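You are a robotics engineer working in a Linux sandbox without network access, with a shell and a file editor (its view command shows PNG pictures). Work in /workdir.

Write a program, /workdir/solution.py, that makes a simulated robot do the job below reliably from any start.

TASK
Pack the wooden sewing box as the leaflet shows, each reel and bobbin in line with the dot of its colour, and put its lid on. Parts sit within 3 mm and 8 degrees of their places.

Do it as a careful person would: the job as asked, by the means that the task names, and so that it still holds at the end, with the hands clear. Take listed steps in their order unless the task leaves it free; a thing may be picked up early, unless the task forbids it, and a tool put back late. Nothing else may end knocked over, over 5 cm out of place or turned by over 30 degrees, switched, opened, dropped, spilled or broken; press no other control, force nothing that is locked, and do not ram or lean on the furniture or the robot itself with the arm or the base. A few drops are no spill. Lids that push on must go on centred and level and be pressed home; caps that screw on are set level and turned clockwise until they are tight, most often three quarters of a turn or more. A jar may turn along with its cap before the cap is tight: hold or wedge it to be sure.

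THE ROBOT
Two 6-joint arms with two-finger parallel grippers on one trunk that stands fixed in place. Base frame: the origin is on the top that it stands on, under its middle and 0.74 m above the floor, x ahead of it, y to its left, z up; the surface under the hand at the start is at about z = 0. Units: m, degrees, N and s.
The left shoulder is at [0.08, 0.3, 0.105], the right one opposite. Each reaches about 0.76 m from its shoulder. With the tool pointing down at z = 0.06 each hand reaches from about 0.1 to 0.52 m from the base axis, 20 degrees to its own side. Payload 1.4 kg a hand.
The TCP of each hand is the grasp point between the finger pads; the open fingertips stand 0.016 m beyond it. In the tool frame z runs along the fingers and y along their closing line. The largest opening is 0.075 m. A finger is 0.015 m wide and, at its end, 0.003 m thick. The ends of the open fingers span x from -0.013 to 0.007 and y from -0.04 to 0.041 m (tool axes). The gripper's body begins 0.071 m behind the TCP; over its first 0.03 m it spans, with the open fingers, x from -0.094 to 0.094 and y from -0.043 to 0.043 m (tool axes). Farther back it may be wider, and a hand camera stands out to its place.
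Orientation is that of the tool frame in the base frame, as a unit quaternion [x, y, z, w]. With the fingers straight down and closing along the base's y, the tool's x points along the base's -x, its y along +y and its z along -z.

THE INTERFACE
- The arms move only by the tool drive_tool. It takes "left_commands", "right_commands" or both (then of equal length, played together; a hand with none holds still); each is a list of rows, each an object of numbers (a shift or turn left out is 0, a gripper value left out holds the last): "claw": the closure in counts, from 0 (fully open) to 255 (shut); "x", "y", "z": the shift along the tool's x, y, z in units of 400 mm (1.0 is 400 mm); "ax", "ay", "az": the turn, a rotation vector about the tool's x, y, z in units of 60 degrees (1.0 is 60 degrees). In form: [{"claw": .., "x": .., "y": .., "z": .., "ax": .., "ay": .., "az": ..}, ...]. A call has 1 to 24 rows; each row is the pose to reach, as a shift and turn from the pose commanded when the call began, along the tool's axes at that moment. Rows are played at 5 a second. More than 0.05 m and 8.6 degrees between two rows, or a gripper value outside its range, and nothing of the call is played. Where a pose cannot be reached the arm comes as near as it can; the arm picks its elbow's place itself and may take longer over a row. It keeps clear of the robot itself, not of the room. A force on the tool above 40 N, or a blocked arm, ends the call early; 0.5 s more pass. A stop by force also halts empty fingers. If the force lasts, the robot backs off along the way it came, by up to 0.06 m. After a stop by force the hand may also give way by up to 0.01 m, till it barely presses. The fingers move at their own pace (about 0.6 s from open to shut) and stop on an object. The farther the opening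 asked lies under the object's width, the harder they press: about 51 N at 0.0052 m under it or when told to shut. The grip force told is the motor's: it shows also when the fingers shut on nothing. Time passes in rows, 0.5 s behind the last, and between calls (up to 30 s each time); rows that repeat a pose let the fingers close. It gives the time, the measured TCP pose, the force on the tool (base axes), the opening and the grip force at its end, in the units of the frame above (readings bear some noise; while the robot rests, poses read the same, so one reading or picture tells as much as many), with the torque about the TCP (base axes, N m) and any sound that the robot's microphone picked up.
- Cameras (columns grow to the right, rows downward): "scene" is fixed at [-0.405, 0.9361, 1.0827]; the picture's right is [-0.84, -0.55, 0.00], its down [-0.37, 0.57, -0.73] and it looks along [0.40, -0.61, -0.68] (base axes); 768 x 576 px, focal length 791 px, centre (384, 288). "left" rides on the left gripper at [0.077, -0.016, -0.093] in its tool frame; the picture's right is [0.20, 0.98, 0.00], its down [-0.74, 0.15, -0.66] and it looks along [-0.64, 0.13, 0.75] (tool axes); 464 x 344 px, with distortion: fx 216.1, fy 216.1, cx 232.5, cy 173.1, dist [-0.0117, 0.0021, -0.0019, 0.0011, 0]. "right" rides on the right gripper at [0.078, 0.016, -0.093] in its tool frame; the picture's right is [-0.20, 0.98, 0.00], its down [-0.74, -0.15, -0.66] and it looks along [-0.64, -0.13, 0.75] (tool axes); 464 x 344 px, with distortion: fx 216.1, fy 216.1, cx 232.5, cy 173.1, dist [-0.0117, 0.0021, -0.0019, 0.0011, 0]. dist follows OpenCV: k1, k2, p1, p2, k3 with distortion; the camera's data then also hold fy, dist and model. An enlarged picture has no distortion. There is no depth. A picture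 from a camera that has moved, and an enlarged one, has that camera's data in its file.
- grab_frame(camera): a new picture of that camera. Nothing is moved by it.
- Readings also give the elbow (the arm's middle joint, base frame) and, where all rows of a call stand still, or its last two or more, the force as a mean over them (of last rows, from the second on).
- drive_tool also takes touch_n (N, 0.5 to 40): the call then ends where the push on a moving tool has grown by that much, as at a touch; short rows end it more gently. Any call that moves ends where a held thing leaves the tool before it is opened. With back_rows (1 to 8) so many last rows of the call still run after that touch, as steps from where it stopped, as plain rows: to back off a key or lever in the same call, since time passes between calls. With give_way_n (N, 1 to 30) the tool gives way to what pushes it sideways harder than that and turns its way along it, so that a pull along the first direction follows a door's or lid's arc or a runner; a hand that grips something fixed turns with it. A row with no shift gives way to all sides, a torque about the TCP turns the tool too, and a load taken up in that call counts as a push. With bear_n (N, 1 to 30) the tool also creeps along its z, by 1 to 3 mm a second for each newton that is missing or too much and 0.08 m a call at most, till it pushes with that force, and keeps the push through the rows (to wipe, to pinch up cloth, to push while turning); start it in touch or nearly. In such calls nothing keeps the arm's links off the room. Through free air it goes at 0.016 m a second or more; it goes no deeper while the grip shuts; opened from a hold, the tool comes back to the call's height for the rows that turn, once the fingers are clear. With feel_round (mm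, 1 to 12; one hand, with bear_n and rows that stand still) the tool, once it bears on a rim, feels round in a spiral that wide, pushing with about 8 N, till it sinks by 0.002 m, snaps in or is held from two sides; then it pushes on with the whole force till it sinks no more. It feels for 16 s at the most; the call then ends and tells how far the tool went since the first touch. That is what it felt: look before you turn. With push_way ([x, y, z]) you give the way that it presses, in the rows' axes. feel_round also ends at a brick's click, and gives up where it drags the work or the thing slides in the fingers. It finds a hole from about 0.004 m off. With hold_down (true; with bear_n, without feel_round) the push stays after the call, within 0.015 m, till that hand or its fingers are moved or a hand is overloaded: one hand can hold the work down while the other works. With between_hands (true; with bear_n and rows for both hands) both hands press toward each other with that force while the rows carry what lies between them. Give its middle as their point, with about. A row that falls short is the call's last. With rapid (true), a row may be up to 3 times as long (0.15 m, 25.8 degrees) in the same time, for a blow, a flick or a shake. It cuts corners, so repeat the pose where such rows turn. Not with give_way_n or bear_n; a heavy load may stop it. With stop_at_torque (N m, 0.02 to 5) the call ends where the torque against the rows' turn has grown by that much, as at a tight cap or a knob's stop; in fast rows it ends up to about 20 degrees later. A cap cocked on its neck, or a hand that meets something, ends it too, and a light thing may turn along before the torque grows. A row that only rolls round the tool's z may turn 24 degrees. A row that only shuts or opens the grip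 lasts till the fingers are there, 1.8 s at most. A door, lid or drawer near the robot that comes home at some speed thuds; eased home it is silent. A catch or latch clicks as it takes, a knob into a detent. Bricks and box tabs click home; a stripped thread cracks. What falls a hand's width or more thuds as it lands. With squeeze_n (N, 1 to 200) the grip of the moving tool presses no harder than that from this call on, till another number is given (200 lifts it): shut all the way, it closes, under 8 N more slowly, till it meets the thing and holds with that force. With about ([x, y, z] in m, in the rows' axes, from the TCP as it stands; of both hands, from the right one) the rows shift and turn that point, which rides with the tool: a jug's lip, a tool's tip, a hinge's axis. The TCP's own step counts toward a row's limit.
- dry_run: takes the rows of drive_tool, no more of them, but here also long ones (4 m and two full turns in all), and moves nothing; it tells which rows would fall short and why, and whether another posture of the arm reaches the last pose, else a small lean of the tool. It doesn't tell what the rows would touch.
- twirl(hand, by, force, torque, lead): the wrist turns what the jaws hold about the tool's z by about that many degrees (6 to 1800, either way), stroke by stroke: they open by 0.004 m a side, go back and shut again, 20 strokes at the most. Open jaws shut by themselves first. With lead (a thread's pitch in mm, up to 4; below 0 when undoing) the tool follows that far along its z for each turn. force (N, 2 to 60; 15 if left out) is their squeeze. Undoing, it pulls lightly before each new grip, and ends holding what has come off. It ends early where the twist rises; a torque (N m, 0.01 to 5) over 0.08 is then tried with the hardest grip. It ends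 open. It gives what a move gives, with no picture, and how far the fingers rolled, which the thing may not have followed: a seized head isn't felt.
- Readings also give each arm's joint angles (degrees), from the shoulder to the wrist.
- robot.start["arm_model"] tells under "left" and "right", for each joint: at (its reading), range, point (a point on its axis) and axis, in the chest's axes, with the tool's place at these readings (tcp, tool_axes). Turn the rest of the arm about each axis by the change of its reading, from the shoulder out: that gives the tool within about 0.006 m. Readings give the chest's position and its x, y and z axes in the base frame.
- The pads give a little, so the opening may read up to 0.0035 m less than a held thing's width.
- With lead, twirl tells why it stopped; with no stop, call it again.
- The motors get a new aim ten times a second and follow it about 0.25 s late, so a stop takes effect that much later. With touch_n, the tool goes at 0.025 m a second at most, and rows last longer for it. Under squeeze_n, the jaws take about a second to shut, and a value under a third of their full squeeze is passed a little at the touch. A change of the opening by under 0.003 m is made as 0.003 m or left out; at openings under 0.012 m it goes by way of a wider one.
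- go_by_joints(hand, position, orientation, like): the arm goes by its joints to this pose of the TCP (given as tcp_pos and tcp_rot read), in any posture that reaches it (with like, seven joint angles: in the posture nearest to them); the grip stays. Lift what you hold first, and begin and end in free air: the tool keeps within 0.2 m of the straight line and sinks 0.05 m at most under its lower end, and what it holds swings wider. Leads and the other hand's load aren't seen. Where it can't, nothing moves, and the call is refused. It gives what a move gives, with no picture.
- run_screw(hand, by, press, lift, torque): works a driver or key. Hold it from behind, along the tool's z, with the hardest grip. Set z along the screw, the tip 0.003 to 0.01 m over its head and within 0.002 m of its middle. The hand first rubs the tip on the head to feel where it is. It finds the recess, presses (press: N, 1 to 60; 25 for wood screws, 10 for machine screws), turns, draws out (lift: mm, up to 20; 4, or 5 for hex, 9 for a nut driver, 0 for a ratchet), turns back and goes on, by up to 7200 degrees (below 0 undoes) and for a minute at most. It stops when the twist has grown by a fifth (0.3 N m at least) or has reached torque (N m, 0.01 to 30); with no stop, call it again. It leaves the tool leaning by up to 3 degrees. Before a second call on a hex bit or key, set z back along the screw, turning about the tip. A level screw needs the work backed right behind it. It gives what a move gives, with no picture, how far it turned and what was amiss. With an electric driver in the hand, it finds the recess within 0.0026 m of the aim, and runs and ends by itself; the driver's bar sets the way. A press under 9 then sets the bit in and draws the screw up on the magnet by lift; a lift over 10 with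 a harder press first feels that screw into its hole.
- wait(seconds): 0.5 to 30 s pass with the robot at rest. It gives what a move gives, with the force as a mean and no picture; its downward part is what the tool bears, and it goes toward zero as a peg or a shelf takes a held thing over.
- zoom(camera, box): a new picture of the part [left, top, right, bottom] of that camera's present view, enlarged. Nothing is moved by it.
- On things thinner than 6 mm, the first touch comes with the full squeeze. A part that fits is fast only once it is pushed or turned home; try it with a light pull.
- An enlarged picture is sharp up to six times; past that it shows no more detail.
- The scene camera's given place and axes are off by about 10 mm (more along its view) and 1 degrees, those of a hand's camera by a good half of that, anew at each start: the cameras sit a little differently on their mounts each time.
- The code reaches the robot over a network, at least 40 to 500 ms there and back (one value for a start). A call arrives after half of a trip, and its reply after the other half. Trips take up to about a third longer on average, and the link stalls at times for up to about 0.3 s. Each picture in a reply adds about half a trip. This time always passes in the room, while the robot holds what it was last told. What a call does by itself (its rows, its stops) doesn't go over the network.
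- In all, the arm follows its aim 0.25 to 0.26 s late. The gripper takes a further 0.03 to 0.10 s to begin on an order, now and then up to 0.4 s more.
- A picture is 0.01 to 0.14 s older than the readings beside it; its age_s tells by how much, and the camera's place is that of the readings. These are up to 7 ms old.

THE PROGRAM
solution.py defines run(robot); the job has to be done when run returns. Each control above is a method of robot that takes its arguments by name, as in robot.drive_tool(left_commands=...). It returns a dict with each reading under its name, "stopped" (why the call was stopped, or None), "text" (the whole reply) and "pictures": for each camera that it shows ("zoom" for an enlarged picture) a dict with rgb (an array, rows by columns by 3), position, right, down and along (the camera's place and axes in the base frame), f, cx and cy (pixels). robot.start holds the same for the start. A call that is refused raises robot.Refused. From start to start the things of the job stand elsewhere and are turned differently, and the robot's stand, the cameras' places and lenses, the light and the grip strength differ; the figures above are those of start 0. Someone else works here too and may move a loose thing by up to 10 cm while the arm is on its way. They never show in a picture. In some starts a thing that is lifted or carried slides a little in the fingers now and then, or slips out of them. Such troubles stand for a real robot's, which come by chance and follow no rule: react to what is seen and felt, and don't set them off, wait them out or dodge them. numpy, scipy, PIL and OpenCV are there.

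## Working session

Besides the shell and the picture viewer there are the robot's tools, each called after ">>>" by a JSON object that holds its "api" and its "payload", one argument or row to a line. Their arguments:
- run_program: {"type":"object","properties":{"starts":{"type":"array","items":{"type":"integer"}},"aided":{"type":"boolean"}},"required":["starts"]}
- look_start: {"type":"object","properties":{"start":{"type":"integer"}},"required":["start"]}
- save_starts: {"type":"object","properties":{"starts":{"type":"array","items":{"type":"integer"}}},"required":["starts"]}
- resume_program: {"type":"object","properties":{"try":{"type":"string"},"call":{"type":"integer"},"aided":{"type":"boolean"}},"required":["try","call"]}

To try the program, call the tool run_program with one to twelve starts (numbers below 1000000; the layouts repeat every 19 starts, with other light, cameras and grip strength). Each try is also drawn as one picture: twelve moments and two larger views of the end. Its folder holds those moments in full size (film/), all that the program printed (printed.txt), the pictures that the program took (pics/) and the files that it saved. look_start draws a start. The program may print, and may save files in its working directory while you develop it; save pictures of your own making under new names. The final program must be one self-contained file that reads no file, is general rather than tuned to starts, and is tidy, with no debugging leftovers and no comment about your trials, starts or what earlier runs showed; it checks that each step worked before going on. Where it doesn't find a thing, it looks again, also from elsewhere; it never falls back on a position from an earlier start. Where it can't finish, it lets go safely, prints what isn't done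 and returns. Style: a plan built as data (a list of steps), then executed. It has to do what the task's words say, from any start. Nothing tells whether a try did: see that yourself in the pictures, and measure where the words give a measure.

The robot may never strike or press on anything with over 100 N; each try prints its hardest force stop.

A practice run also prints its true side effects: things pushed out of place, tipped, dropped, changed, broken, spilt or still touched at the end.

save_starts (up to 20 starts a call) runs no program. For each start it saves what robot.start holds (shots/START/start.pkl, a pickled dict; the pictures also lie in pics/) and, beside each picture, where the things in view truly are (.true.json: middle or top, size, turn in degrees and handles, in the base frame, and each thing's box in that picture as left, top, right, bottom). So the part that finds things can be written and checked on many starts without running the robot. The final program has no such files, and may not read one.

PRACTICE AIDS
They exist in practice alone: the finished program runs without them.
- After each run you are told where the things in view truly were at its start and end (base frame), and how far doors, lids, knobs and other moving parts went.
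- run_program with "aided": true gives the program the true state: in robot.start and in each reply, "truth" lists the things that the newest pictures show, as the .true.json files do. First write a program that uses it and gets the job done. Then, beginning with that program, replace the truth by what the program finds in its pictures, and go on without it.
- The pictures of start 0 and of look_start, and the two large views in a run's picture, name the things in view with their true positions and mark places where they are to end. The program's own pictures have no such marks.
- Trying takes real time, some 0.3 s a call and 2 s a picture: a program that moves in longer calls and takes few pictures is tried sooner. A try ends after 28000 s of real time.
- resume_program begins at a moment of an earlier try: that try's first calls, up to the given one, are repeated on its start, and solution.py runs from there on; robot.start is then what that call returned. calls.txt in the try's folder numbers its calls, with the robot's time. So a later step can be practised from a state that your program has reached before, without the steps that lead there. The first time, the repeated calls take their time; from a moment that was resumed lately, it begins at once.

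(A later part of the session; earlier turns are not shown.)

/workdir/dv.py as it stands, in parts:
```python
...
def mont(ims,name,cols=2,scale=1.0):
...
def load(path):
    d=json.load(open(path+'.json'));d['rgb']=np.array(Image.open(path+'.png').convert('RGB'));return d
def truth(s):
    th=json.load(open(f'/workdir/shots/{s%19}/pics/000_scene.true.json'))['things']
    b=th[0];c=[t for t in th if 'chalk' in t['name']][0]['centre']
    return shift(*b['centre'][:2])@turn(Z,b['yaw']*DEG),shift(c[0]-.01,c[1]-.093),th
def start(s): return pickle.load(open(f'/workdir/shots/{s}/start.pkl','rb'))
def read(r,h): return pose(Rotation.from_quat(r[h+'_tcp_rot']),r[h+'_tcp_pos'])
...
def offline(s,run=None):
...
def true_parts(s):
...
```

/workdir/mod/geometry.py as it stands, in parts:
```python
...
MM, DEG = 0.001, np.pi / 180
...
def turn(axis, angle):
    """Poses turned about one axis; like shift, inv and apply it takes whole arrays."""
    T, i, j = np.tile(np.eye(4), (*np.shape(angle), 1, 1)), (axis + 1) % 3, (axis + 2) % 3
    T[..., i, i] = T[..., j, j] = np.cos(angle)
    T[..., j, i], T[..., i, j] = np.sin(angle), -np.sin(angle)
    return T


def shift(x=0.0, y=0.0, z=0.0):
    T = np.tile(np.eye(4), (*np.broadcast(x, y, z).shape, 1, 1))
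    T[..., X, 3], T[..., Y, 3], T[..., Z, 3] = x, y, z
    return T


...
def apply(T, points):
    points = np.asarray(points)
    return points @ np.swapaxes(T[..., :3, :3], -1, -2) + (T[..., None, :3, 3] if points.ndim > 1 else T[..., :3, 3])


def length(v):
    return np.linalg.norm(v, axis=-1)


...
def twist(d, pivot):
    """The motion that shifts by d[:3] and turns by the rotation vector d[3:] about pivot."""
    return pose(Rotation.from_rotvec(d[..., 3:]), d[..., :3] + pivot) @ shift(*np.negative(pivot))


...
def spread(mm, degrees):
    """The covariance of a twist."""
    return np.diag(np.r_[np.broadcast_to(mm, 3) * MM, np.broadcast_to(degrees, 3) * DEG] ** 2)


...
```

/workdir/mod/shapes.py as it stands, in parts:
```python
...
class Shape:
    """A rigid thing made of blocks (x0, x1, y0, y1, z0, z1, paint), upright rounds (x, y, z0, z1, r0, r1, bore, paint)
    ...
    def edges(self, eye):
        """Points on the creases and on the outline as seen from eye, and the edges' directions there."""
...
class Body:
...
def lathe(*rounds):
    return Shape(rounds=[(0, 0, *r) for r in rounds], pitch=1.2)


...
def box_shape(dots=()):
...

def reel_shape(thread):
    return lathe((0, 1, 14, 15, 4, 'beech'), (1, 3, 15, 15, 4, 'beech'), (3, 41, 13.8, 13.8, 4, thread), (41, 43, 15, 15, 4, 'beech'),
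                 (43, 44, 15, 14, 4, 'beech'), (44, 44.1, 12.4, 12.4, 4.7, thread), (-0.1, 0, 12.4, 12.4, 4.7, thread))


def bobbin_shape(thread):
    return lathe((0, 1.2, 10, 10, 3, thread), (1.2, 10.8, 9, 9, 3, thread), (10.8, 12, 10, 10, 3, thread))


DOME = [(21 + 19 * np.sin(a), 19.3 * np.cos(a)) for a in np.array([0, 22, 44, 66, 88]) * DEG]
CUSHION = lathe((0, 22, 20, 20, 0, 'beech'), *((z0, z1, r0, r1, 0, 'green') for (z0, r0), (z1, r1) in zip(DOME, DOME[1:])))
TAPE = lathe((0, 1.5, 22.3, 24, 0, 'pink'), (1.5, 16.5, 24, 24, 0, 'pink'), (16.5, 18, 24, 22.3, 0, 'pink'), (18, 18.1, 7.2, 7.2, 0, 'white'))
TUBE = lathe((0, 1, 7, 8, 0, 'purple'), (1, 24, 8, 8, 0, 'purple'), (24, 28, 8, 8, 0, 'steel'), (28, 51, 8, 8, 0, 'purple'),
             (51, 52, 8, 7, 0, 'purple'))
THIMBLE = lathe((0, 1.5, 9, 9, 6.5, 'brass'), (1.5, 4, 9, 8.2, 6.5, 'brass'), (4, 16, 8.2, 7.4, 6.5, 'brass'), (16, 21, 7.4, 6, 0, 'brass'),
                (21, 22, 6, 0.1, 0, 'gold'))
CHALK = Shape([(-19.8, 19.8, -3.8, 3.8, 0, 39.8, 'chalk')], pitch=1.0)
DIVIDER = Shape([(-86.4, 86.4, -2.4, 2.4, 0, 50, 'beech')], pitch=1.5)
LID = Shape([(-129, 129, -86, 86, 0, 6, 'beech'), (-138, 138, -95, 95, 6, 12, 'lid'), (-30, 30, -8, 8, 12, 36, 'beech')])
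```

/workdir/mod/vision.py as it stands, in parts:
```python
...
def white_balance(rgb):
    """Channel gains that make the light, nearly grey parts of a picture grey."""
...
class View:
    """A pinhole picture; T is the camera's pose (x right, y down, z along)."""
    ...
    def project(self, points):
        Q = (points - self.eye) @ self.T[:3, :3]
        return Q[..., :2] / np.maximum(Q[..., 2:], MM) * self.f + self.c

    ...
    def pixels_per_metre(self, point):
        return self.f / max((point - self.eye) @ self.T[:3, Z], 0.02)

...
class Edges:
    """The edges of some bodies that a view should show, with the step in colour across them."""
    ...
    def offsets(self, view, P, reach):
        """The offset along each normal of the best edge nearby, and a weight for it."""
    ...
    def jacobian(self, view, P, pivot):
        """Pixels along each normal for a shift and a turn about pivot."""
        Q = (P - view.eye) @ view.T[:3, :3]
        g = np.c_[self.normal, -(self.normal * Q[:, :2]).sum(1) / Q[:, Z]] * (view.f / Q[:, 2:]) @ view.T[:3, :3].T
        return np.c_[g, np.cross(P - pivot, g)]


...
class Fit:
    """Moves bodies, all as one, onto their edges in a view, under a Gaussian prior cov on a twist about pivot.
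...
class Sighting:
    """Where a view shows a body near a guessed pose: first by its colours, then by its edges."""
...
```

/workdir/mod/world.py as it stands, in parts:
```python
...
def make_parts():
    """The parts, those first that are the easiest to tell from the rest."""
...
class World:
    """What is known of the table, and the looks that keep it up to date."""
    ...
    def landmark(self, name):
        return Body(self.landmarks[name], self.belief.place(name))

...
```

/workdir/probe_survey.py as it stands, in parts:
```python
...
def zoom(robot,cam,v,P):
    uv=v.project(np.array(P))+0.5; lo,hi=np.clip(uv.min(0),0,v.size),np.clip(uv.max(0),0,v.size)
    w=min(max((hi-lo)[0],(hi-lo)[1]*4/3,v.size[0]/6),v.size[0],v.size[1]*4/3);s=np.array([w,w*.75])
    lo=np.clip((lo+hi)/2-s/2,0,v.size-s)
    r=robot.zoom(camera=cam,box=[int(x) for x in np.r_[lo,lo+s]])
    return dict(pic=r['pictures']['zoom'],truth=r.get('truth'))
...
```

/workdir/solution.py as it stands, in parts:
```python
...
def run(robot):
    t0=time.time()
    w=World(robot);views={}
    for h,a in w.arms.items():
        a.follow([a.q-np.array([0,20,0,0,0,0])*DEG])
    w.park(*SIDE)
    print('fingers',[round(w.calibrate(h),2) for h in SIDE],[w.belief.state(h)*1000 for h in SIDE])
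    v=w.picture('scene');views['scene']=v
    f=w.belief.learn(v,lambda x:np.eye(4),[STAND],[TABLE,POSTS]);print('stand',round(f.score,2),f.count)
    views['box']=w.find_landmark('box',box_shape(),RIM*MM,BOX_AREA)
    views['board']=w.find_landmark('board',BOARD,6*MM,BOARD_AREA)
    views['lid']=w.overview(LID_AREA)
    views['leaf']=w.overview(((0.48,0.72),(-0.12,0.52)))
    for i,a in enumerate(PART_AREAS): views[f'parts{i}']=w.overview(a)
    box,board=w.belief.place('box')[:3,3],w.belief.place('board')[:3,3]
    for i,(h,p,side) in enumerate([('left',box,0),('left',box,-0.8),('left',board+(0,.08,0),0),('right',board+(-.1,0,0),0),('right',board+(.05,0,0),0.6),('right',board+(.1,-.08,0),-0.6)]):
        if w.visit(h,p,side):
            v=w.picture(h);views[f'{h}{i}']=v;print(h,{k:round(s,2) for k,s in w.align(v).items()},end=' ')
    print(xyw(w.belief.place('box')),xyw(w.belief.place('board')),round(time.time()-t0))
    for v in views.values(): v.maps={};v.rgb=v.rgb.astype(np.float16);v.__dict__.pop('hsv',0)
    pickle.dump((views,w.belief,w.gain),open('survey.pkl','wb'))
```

View /workdir/v/a.png

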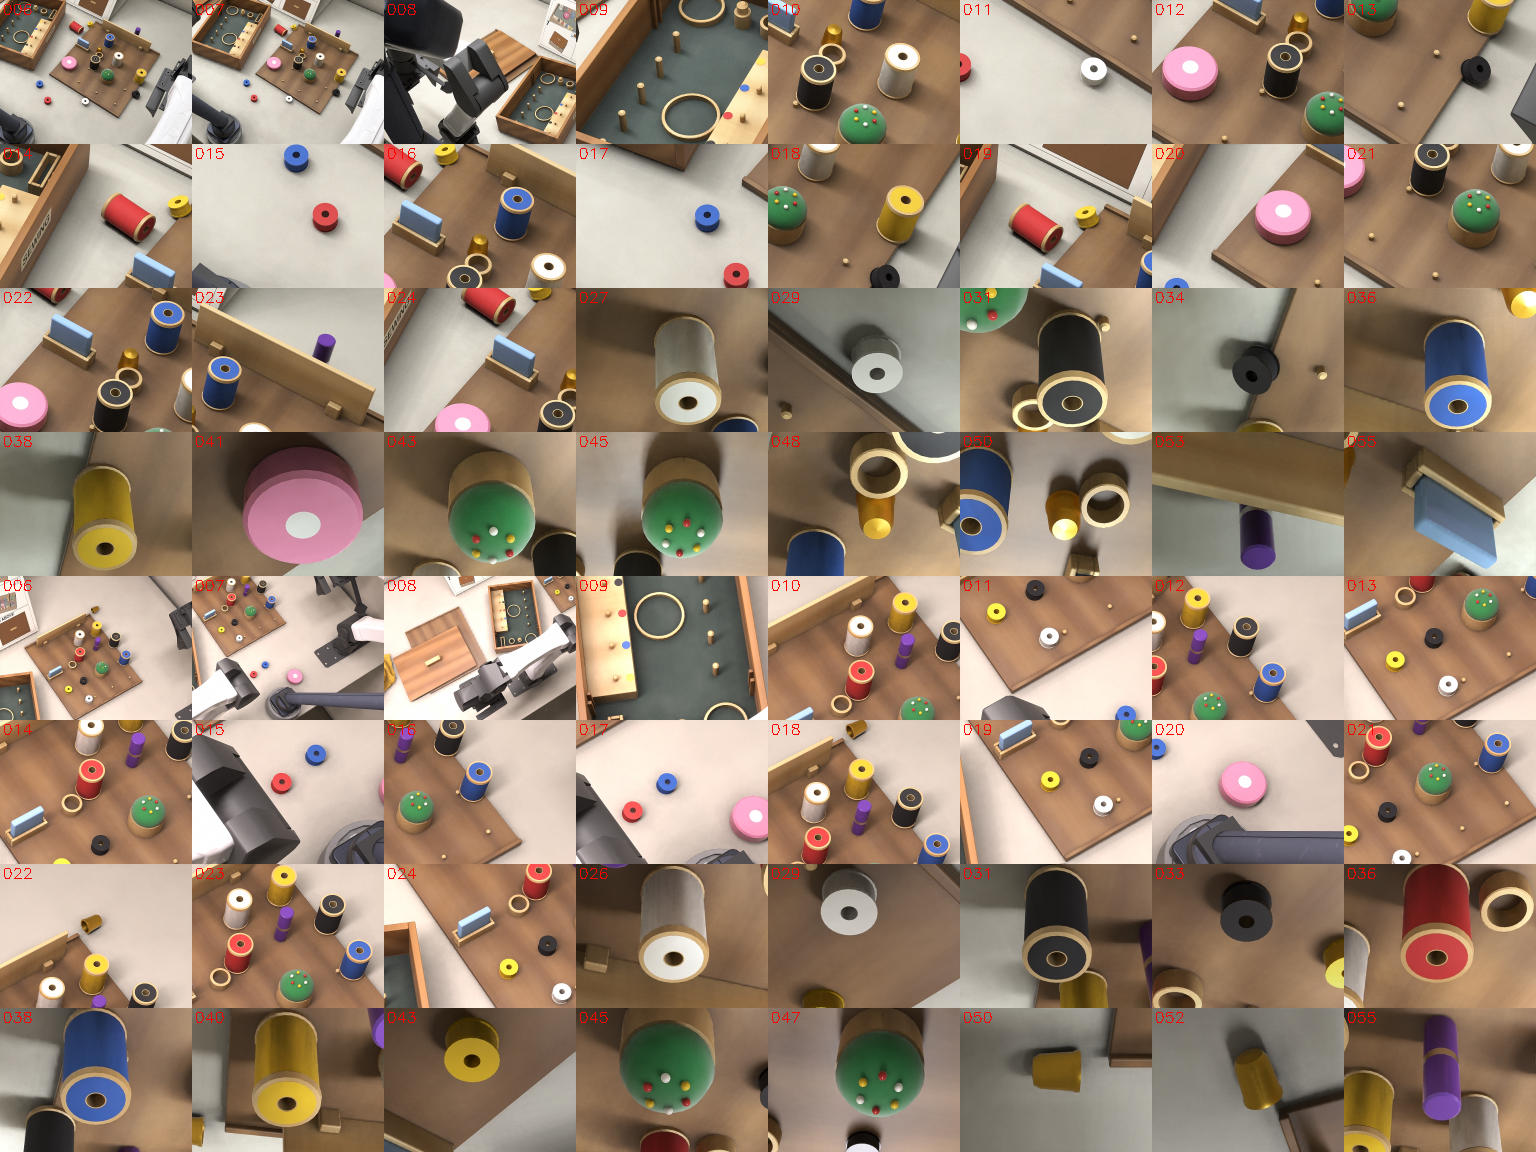

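```bash
cd /workdir && cat > closeup.py <<'E'
from dv import *
from world import *
cam=pickle.load(open('truecam.pkl','rb'))
def scene_views(s):
    st=start(s);gain=white_balance(st['pictures']['scene']['rgb']);out=[]
    for f in sorted(glob.glob(f'runs/007_start{s}/pics/*zoom.png')):
        d=load(f[:-4])
        if d['rgb'].shape[1]==768 and d['f']>3000:
            v=View('scene',d,gain);v.T=cam[s];out.append(v)
    return out
def items(kind):
    for s in (14,4,1):
        Vs=scene_views(s);Tb,Tp,th=truth(s)
        for n,t in true_parts(s).items():
            if kind in n and t['tilt'] in (0,90):
                v=min(Vs,key=lambda v:length(v.project(np.array(t['centre']))-v.size/2))
                if length(v.project(np.array(t['centre']))-v.size/2)<200: yield s,n,t,v,[TABLE,Body(BOARD,Tp),Body(box_shape(),Tb)]
def place(shape,t,v,others,colour):
    c=np.array(t['centre'])
    if t['tilt']==0:
        z=0.006 if t['foot_top_z'][0]>0.003 else 0
        T=shift(c[0],c[1],z)@turn(Z,t['yaw']*DEG);cov=spread((2,2,.01),(.01,.01,2))
        f=Fit(v,[Body(shape,T)],others,c,cov);return f.motion@T,f.score
    best=None
    for yaw in range(0,360,30):
        T=shift(*c)@turn(Z,yaw*DEG)@turn(Y,90*DEG)@shift(*-shape.centre)
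        g=Sighting(v,Body(shape,T),others,colour,spread((2,2,.3),(2,2,12)))
        if best is None or g.quality>best.quality: best=g
    return best.T,best.score
def crop(v,b,others,size=380,draw=True):
    c=v.project(b.centre);r=min(b.shape.radius,.04)*v.pixels_per_metre(b.centre)*1.05;k=size/2/r
    M=np.array([[k,0,size/2-k*c[0]],[0,k,size/2-k*c[1]]]);im=np.clip(cv2.warpAffine(v.rgb,M,(size,size),flags=cv2.INTER_CUBIC),0,255).astype(np.uint8)
    if draw:
        for u in v.project(Edges(v,[b],others).P)@M[:,:2].T+M[:,2]: cv2.circle(im,tuple(np.round(u*16).astype(int).tolist()),14,(0,255,255),-1,cv2.LINE_AA,4)
    return im
if __name__=='__main__':
    P={p.name:p for p in make_parts()};ims=[]
    for kind in sys.argv[1:]:
        kind,_,n0=kind.partition(':')
        for s,n,t,v,o in list(items(kind))[:int(n0 or 9)]:
            T,sc=place(P[n].kind.shape,t,v,o,P[n].kind.colour);print(s,n,t['tilt'],round(sc,2),end='; ')
            ims.append(crop(v,Body(P[n].kind.shape,T),o))
    mont(ims,'a',4)
E
python closeup.py "red reel" "blue reel:1" "red bobbin:2" "white bobbin:2" tape:2 cushion:2
```

```text
14 red reel 90 0.49; 4 red reel 0 0.52; 1 red reel 90 0.49; 14 blue reel 0 0.44; 14 red bobbin 0 0.43; 4 red bobbin 0 0.43; 14 white bobbin 0 0.48; 4 white bobbin 0 0.63; 14 tape measure 0 0.42; 4 tape measure 0 0.57; 14 pincushion 0 0.12; 4 pincushion 0 0.28; 
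```

View /workdir/v/a.png

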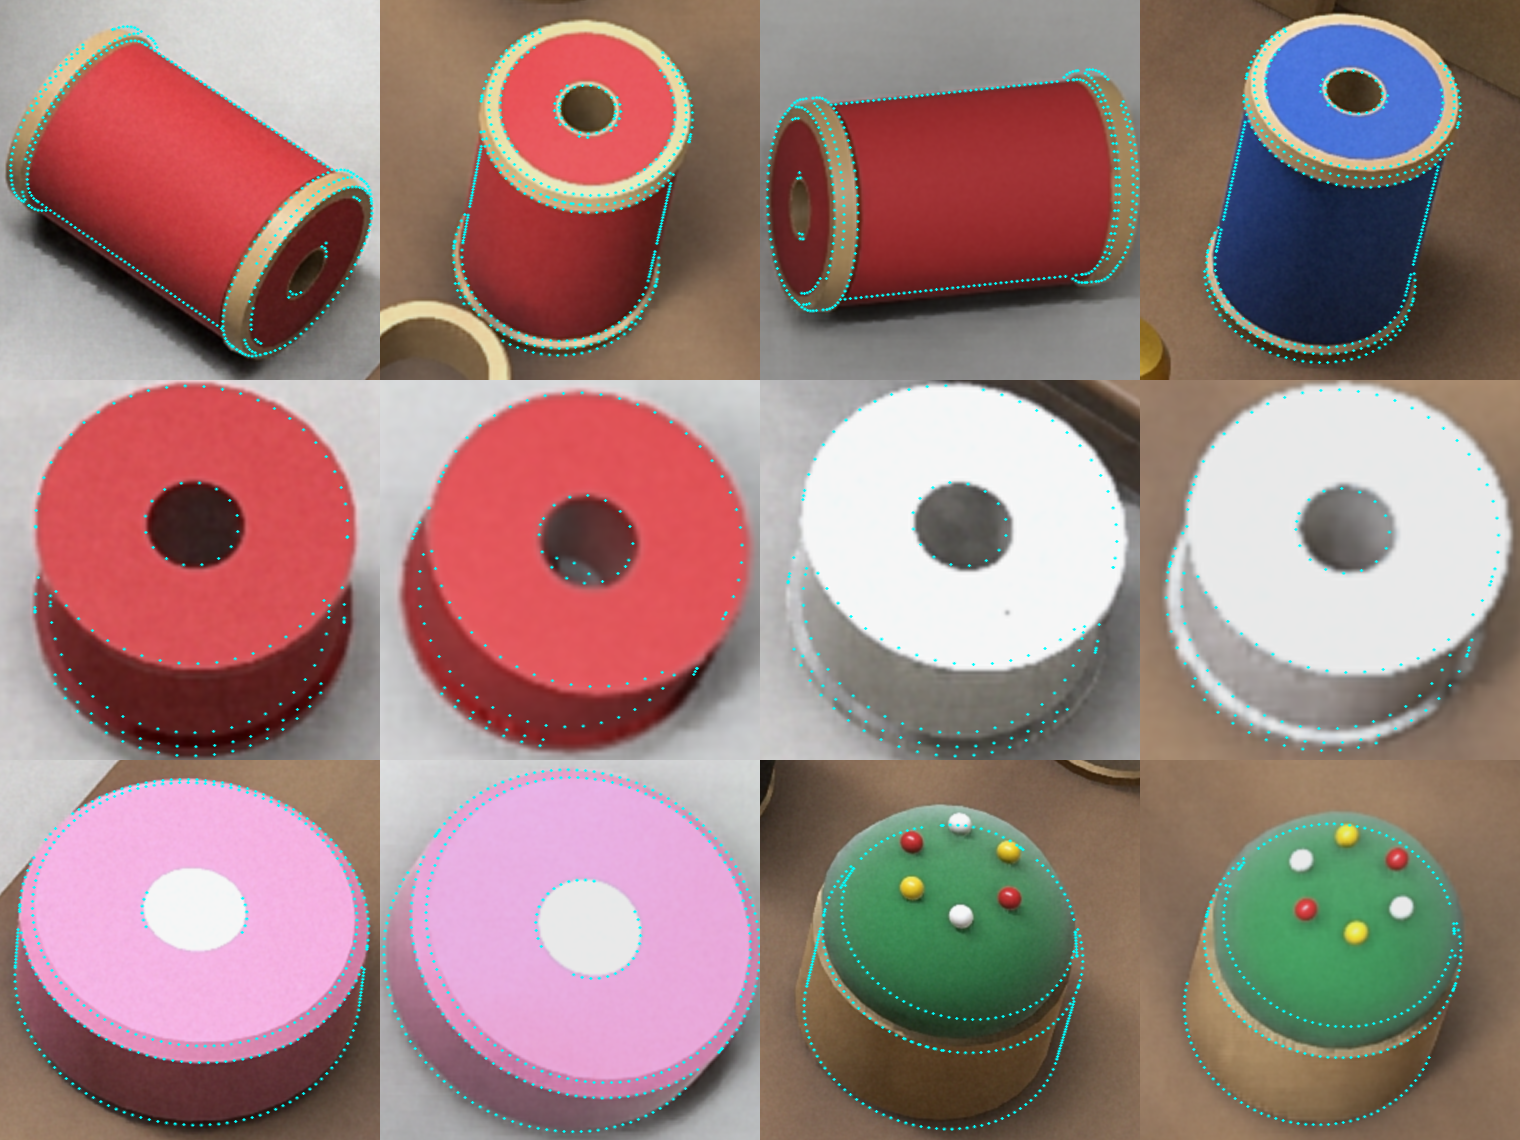

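```bash
cd /workdir && cat > ba.py <<'E'
from closeup import *
def bundle(make,p,free,data,iters=((6,4),(4,4),(2,5)),sig=2.0):
    """data: list of [view,T,others,cov,arg]"""
    p=dict(p);p0=dict(p)
    for reach,n in iters:
      for it in range(n):
        H=np.eye(len(free))/sig**2;g=-np.array([p[k]-p0[k] for k in free])/sig**2;keep=[];sc=[];cache={}
        for D in data:
            v,T,others,cov,arg=D
            if arg not in cache:
                S=make(p,arg);Sd=[]
                for k in free:
                    for eps in (0.01,-0.01):
                        s=make({**p,k:p[k]+eps},arg)
                        if len(s.points)==len(S.points) and len(s.flanks)==len(S.flanks) and np.abs(s.points-S.points).max()<1e-4: break
                    else: s=S
                    Sd.append((s,eps))
                cache[arg]=S,Sd
            S,Sd=cache[arg];b=Body(S,T);e=Edges(v,[b],others,most=1500)
            if len(e.P)<15: continue
            miss,w=e.offsets(v,e.P,reach);w=w/(1+(miss/(0.35*reach))**2)**2/0.6**2
            piv=b.centre;J=e.jacobian(v,e.P,piv);eye=apply(inv(T),v.eye)
            K=np.array([((apply(T,s.edges(eye)[0][e.index])-e.P)*J[:,:3]).sum(1)/eps for s,eps in Sd]).T.reshape(len(J),-1)
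            A=np.linalg.inv(J.T@(J*w[:,None])+np.linalg.inv(cov));B=J.T@(K*w[:,None]);a=J.T@(w*miss)
            H+=K.T@(K*w[:,None])-B.T@A@B;g+=K.T@(w*miss)-B.T@A@a;keep.append((D,A,B,a,piv));sc.append(np.mean((np.abs(miss)<1)&(w>.1)))
        d=np.linalg.solve(H,g)*1.2
        for k,x in zip(free,d): p[k]+=x
        for D,A,B,a,piv in keep: D[1]=twist(A@(a-B@d),piv)@D[1]
    sd=np.sqrt(np.diag(np.linalg.inv(H)))
    print('score',np.round(np.mean(sc),2),len(sc),', '.join(f'{k}={p[k]:.2f}'+(f'(±{s:.2f})' if s>0.1 else '') for k,s in zip(free,sd)))
    return p
def G(p): return type('P',(),p)
def reel(p,t):
    g=G(p);return lathe((0,g.ch,g.R-g.c,g.R,g.b,'beech'),(g.ch,g.f,g.R,g.R,g.b,'beech'),(g.f,g.H-g.f,g.r,g.r,g.b,t),(g.H-g.f,g.H-g.ch,g.R,g.R,g.b,'beech'),(g.H-g.ch,g.H,g.R,g.R-g.c,g.b,'beech'),(g.H,g.H+.1,g.lo,g.lo,g.li,t),(-.1,0,g.lo,g.lo,g.li,t))
def bobbin(p,t):
    g=G(p);return lathe((0,g.f,g.R,g.R,g.b,t),(g.f,g.H-g.f,g.r,g.r,g.b,t),(g.H-g.f,g.H,g.R,g.R,g.b,t))
def tape(p,t):
    g=G(p);return lathe((0,g.ch,g.R-g.c,g.R,0,t),(g.ch,g.H-g.ch,g.R,g.R,0,t),(g.H-g.ch,g.H,g.R,g.R-g.c,0,t),(g.H,g.H+.1,g.d,g.d,0,'white'))
def cushion(p,t):
    g=G(p);D=[(g.h+(g.H-g.h)*np.sin(a),g.r*np.cos(a)) for a in np.linspace(0,88,9)*DEG]
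    return lathe((0,g.c,g.R-g.c,g.R,0,'beech'),(g.c,g.h,g.R,g.R,0,'beech'),*((z0,z1,r0,r1,0,t) for (z0,r0),(z1,r1) in zip(D,D[1:])))
def tube(p,t):
    g=G(p);return lathe((0,g.ch,g.R-g.c,g.R,0,t),(g.ch,g.a,g.R,g.R,0,t),(g.a,g.b,g.R,g.R,0,'steel'),(g.b,g.H-g.ch,g.R,g.R,0,t),(g.H-g.ch,g.H,g.R,g.R-g.c,0,t))
def thimble(p,t):
    g=G(p);return lathe((0,g.z1,g.R,g.R,6.5,t),(g.z1,g.z2,g.R,g.r2,6.5,t),(g.z2,g.z3,g.r2,g.r3,6.5,t),(g.z3,g.z4,g.r3,g.r4,0,t),(g.z4,g.H,g.r4,.1,0,'gold'))
def chalk(p,t):
    g=G(p);return Shape([(-g.a,g.a,-g.b,g.b,0,g.H,t)],pitch=1.0)
M=dict(reel=(reel,dict(ch=1,c=1,R=15,f=3.3,r=14.1,H=44,b=4,lo=12.4,li=4.7)),bobbin=(bobbin,dict(f=1.2,R=10.2,r=9.2,H=12,b=3)),tape=(tape,dict(ch=1.5,c=1.6,R=24,H=18,d=7.2)),
 cushion=(cushion,dict(c=1,R=20,h=20,H=39,r=19.3)),tube=(tube,dict(ch=1,c=1,R=8,a=24,b=28,H=52)),thimble=(thimble,dict(R=9,z1=1.5,z2=4,r2=8.2,z3=16,r3=7.4,z4=21,r4=6,H=22)),chalk=(chalk,dict(a=19.8,b=3.8,H=39.8)))
if __name__=='__main__':
    P={p.name:p for p in make_parts()};ims=[]
    for kind in sys.argv[1:]:
        make,p=M[kind];data=[]
        for s,n,t,v,o in items(kind):
            c=P[n].kind.colour;T,sc=place(make(p,c),t,v,o,c)
            data.append([v,T,o,spread((2,2,.001),(.001,.001,2)) if t['tilt']==0 else spread((2,2,.001),2),c])
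        p=bundle(make,p,list(p),data)
        ims+=[crop(v,Body(make(p,c),T),o,300) for v,T,o,_,c in data[::max(1,len(data)//3)][:3]]
    mont(ims,'a',5)
E
python ba.py reel bobbin tape cushion tube thimble chalk
```

```text
score 0.73 15 ch=1.06, c=0.52, R=15.04, f=3.03, r=14.25, H=44.00(±2.00), b=3.89, lo=12.49, li=4.53
score 0.9 13 f=1.20(±2.00), R=10.31, r=10.18, H=11.38, b=3.10
score 0.75 3 ch=2.04, c=2.02, R=24.01, H=18.13(±0.13), d=7.00
score 0.33 3 c=-0.17(±0.63), R=20.70, h=21.95(±0.62), H=38.58(±1.16), r=19.24
score 0.66 3 ch=1.04, c=0.95, R=7.90, a=23.92, b=28.10, H=52.16
score 0.57 3 R=9.13, z1=2.23(±0.34), z2=3.98(±0.83), r2=8.52, z3=17.98(±0.20), r3=7.58, z4=21.17, r4=6.00, H=22.00(±2.00)
score 0.82 3 a=19.23, b=4.00, H=40.48(±1.33)
```

View /workdir/v/a.png

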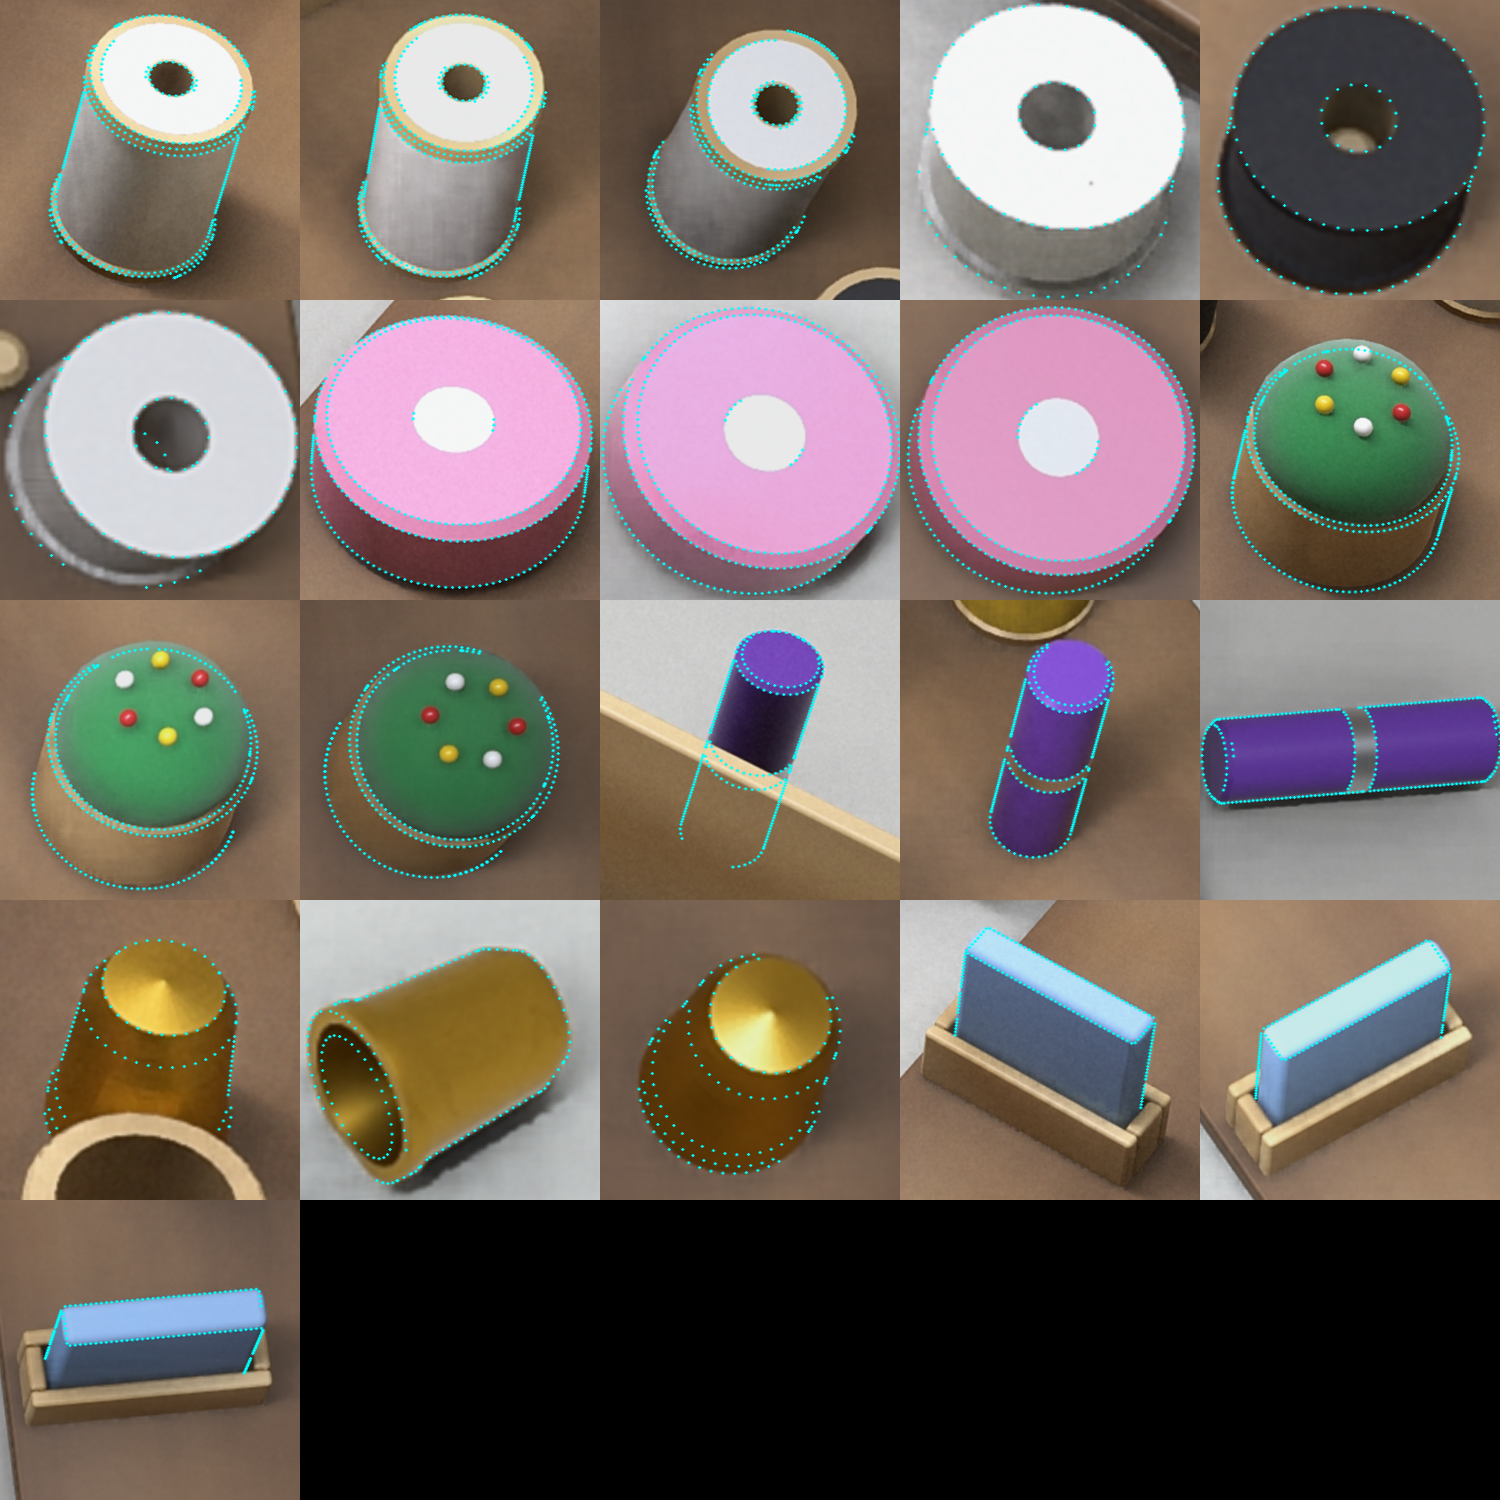

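```bash
cd /workdir && cat > t.py <<'E'
from ba import *
def cushion(p,t):
    g=G(p);D=[(g.h,g.r)]+[(g.z+(g.H-g.z)*np.sin(a),g.r*np.cos(a)) for a in np.linspace(0,88,9)*DEG]
    return lathe((0,1,g.R-.8,g.R,0,'beech'),(1,g.h,g.R,g.R,0,'beech'),*((z0,z1,r0,r1,0,t) for (z0,r0),(z1,r1) in zip(D,D[1:])))
ims=[]
for p in (dict(R=20,h=20,z=25,H=39,r=19.2),):
    data=[]
    for s,n,t,v,o in items('cushion'):
        T,sc=place(cushion(p,'green'),t,v,o,'green');data.append([v,T,o,spread((2,2,.001),(.001,.001,2)),'green'])
    ims+=[crop(v,Body(cushion(p,c),T),o,380) for v,T,o,_,c in data]
    w,V=offline(7);t=true_parts(7)['pincushion'];v=V['parts0'];o=[TABLE,w.landmark('board')]
    T,sc=place(cushion(p,'green'),t,v,o,'green');data.append([v,T,o,spread((2,2,.001),(.001,.001,2)),'green']);ims.append(crop(v,Body(cushion(p,'green'),T),o,380))
    p=bundle(cushion,p,list(p),data)
    ims+=[crop(v,Body(cushion(p,c),T),o,380) for v,T,o,_,c in data]
mont(ims,'a',4)
E
python t.py
```

```text
score 0.44 4 R=20.63, h=23.14, z=24.99(±0.36), H=42.12(±0.30), r=19.15
```

View /workdir/v/a.png

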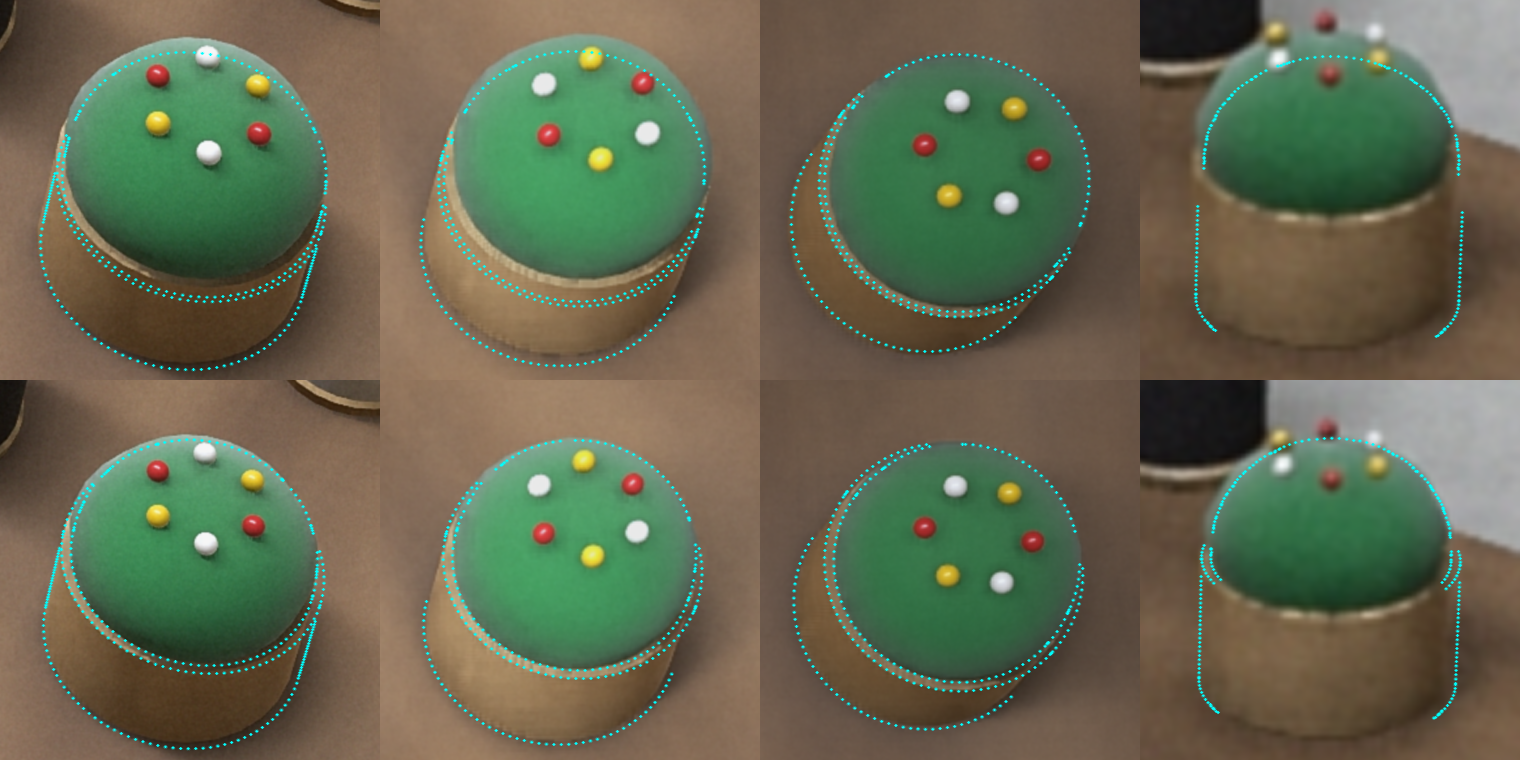

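```bash
cd /workdir && python - <<'E'
p='mod/shapes.py';s=open(p).read()
a=s.index('def reel_shape');b=s.index('DIVIDER =')
s=s[:a]+'''def reel_shape(thread):
    return lathe((0, 1, 14.4, 15, 3.9, 'beech'), (1, 3, 15, 15, 3.9, 'beech'), (3, 41, 14.25, 14.25, 3.9, thread), (41, 43, 15, 15, 3.9, 'beech'),
                 (43, 44, 15, 14.4, 3.9, 'beech'), (44, 44.1, 12.5, 12.5, 4.5, thread), (-0.1, 0, 12.5, 12.5, 4.5, thread))


def bobbin_shape(thread):
    return lathe((0, 0.9, 10.27, 10.27, 3.1, thread), (0.9, 11, 9.5, 9.5, 3.1, thread), (11, 11.9, 10.27, 10.27, 3.1, thread))


DOME = [(23.5 + 18 * np.sin(a), 19.3 * np.cos(a)) for a in np.linspace(0, 88, 9) * DEG]
CUSHION = lathe((0, 1, 19.2, 20, 0, 'beech'), (1, 23.5, 20, 20, 0, 'beech'),
                *((z0, z1, r0, r1, 0, 'green') for (z0, r0), (z1, r1) in zip(DOME, DOME[1:])))
TAPE = lathe((0, 2, 22, 24, 0, 'pink'), (2, 16, 24, 24, 0, 'pink'), (16, 18, 24, 22, 0, 'pink'), (18, 18.1, 7, 7, 0, 'white'))
TUBE = lathe((0, 1, 7, 7.9, 0, 'purple'), (1, 24, 7.9, 7.9, 0, 'purple'), (24, 28, 7.9, 7.9, 0, 'steel'), (28, 51, 7.9, 7.9, 0, 'purple'),
             (51, 52, 7.9, 7, 0, 'purple'))
THIMBLE = lathe((0, 2, 9.1, 9.1, 7.5, 'brass'), (2, 4, 9.1, 8.5, 7.3, 'brass'), (4, 18, 8.5, 7.6, 6.5, 'brass'), (18, 21.1, 7.6, 6, 0, 'brass'),
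                (21.1, 22, 6, 0.1, 0, 'gold'))
CHALK = Shape([(-19.6, 19.6, -3.9, 3.9, 0, 39.8, 'chalk')], pitch=1.0)
'''+s[b:]
open(p,'w').write(s)
E
sed -i "s/,('right',board+(.1,-.08,0),-0.6)/,('right',board+(.03,-.08,0),-0.4)/" solution.py
```

```text
(no output)
```

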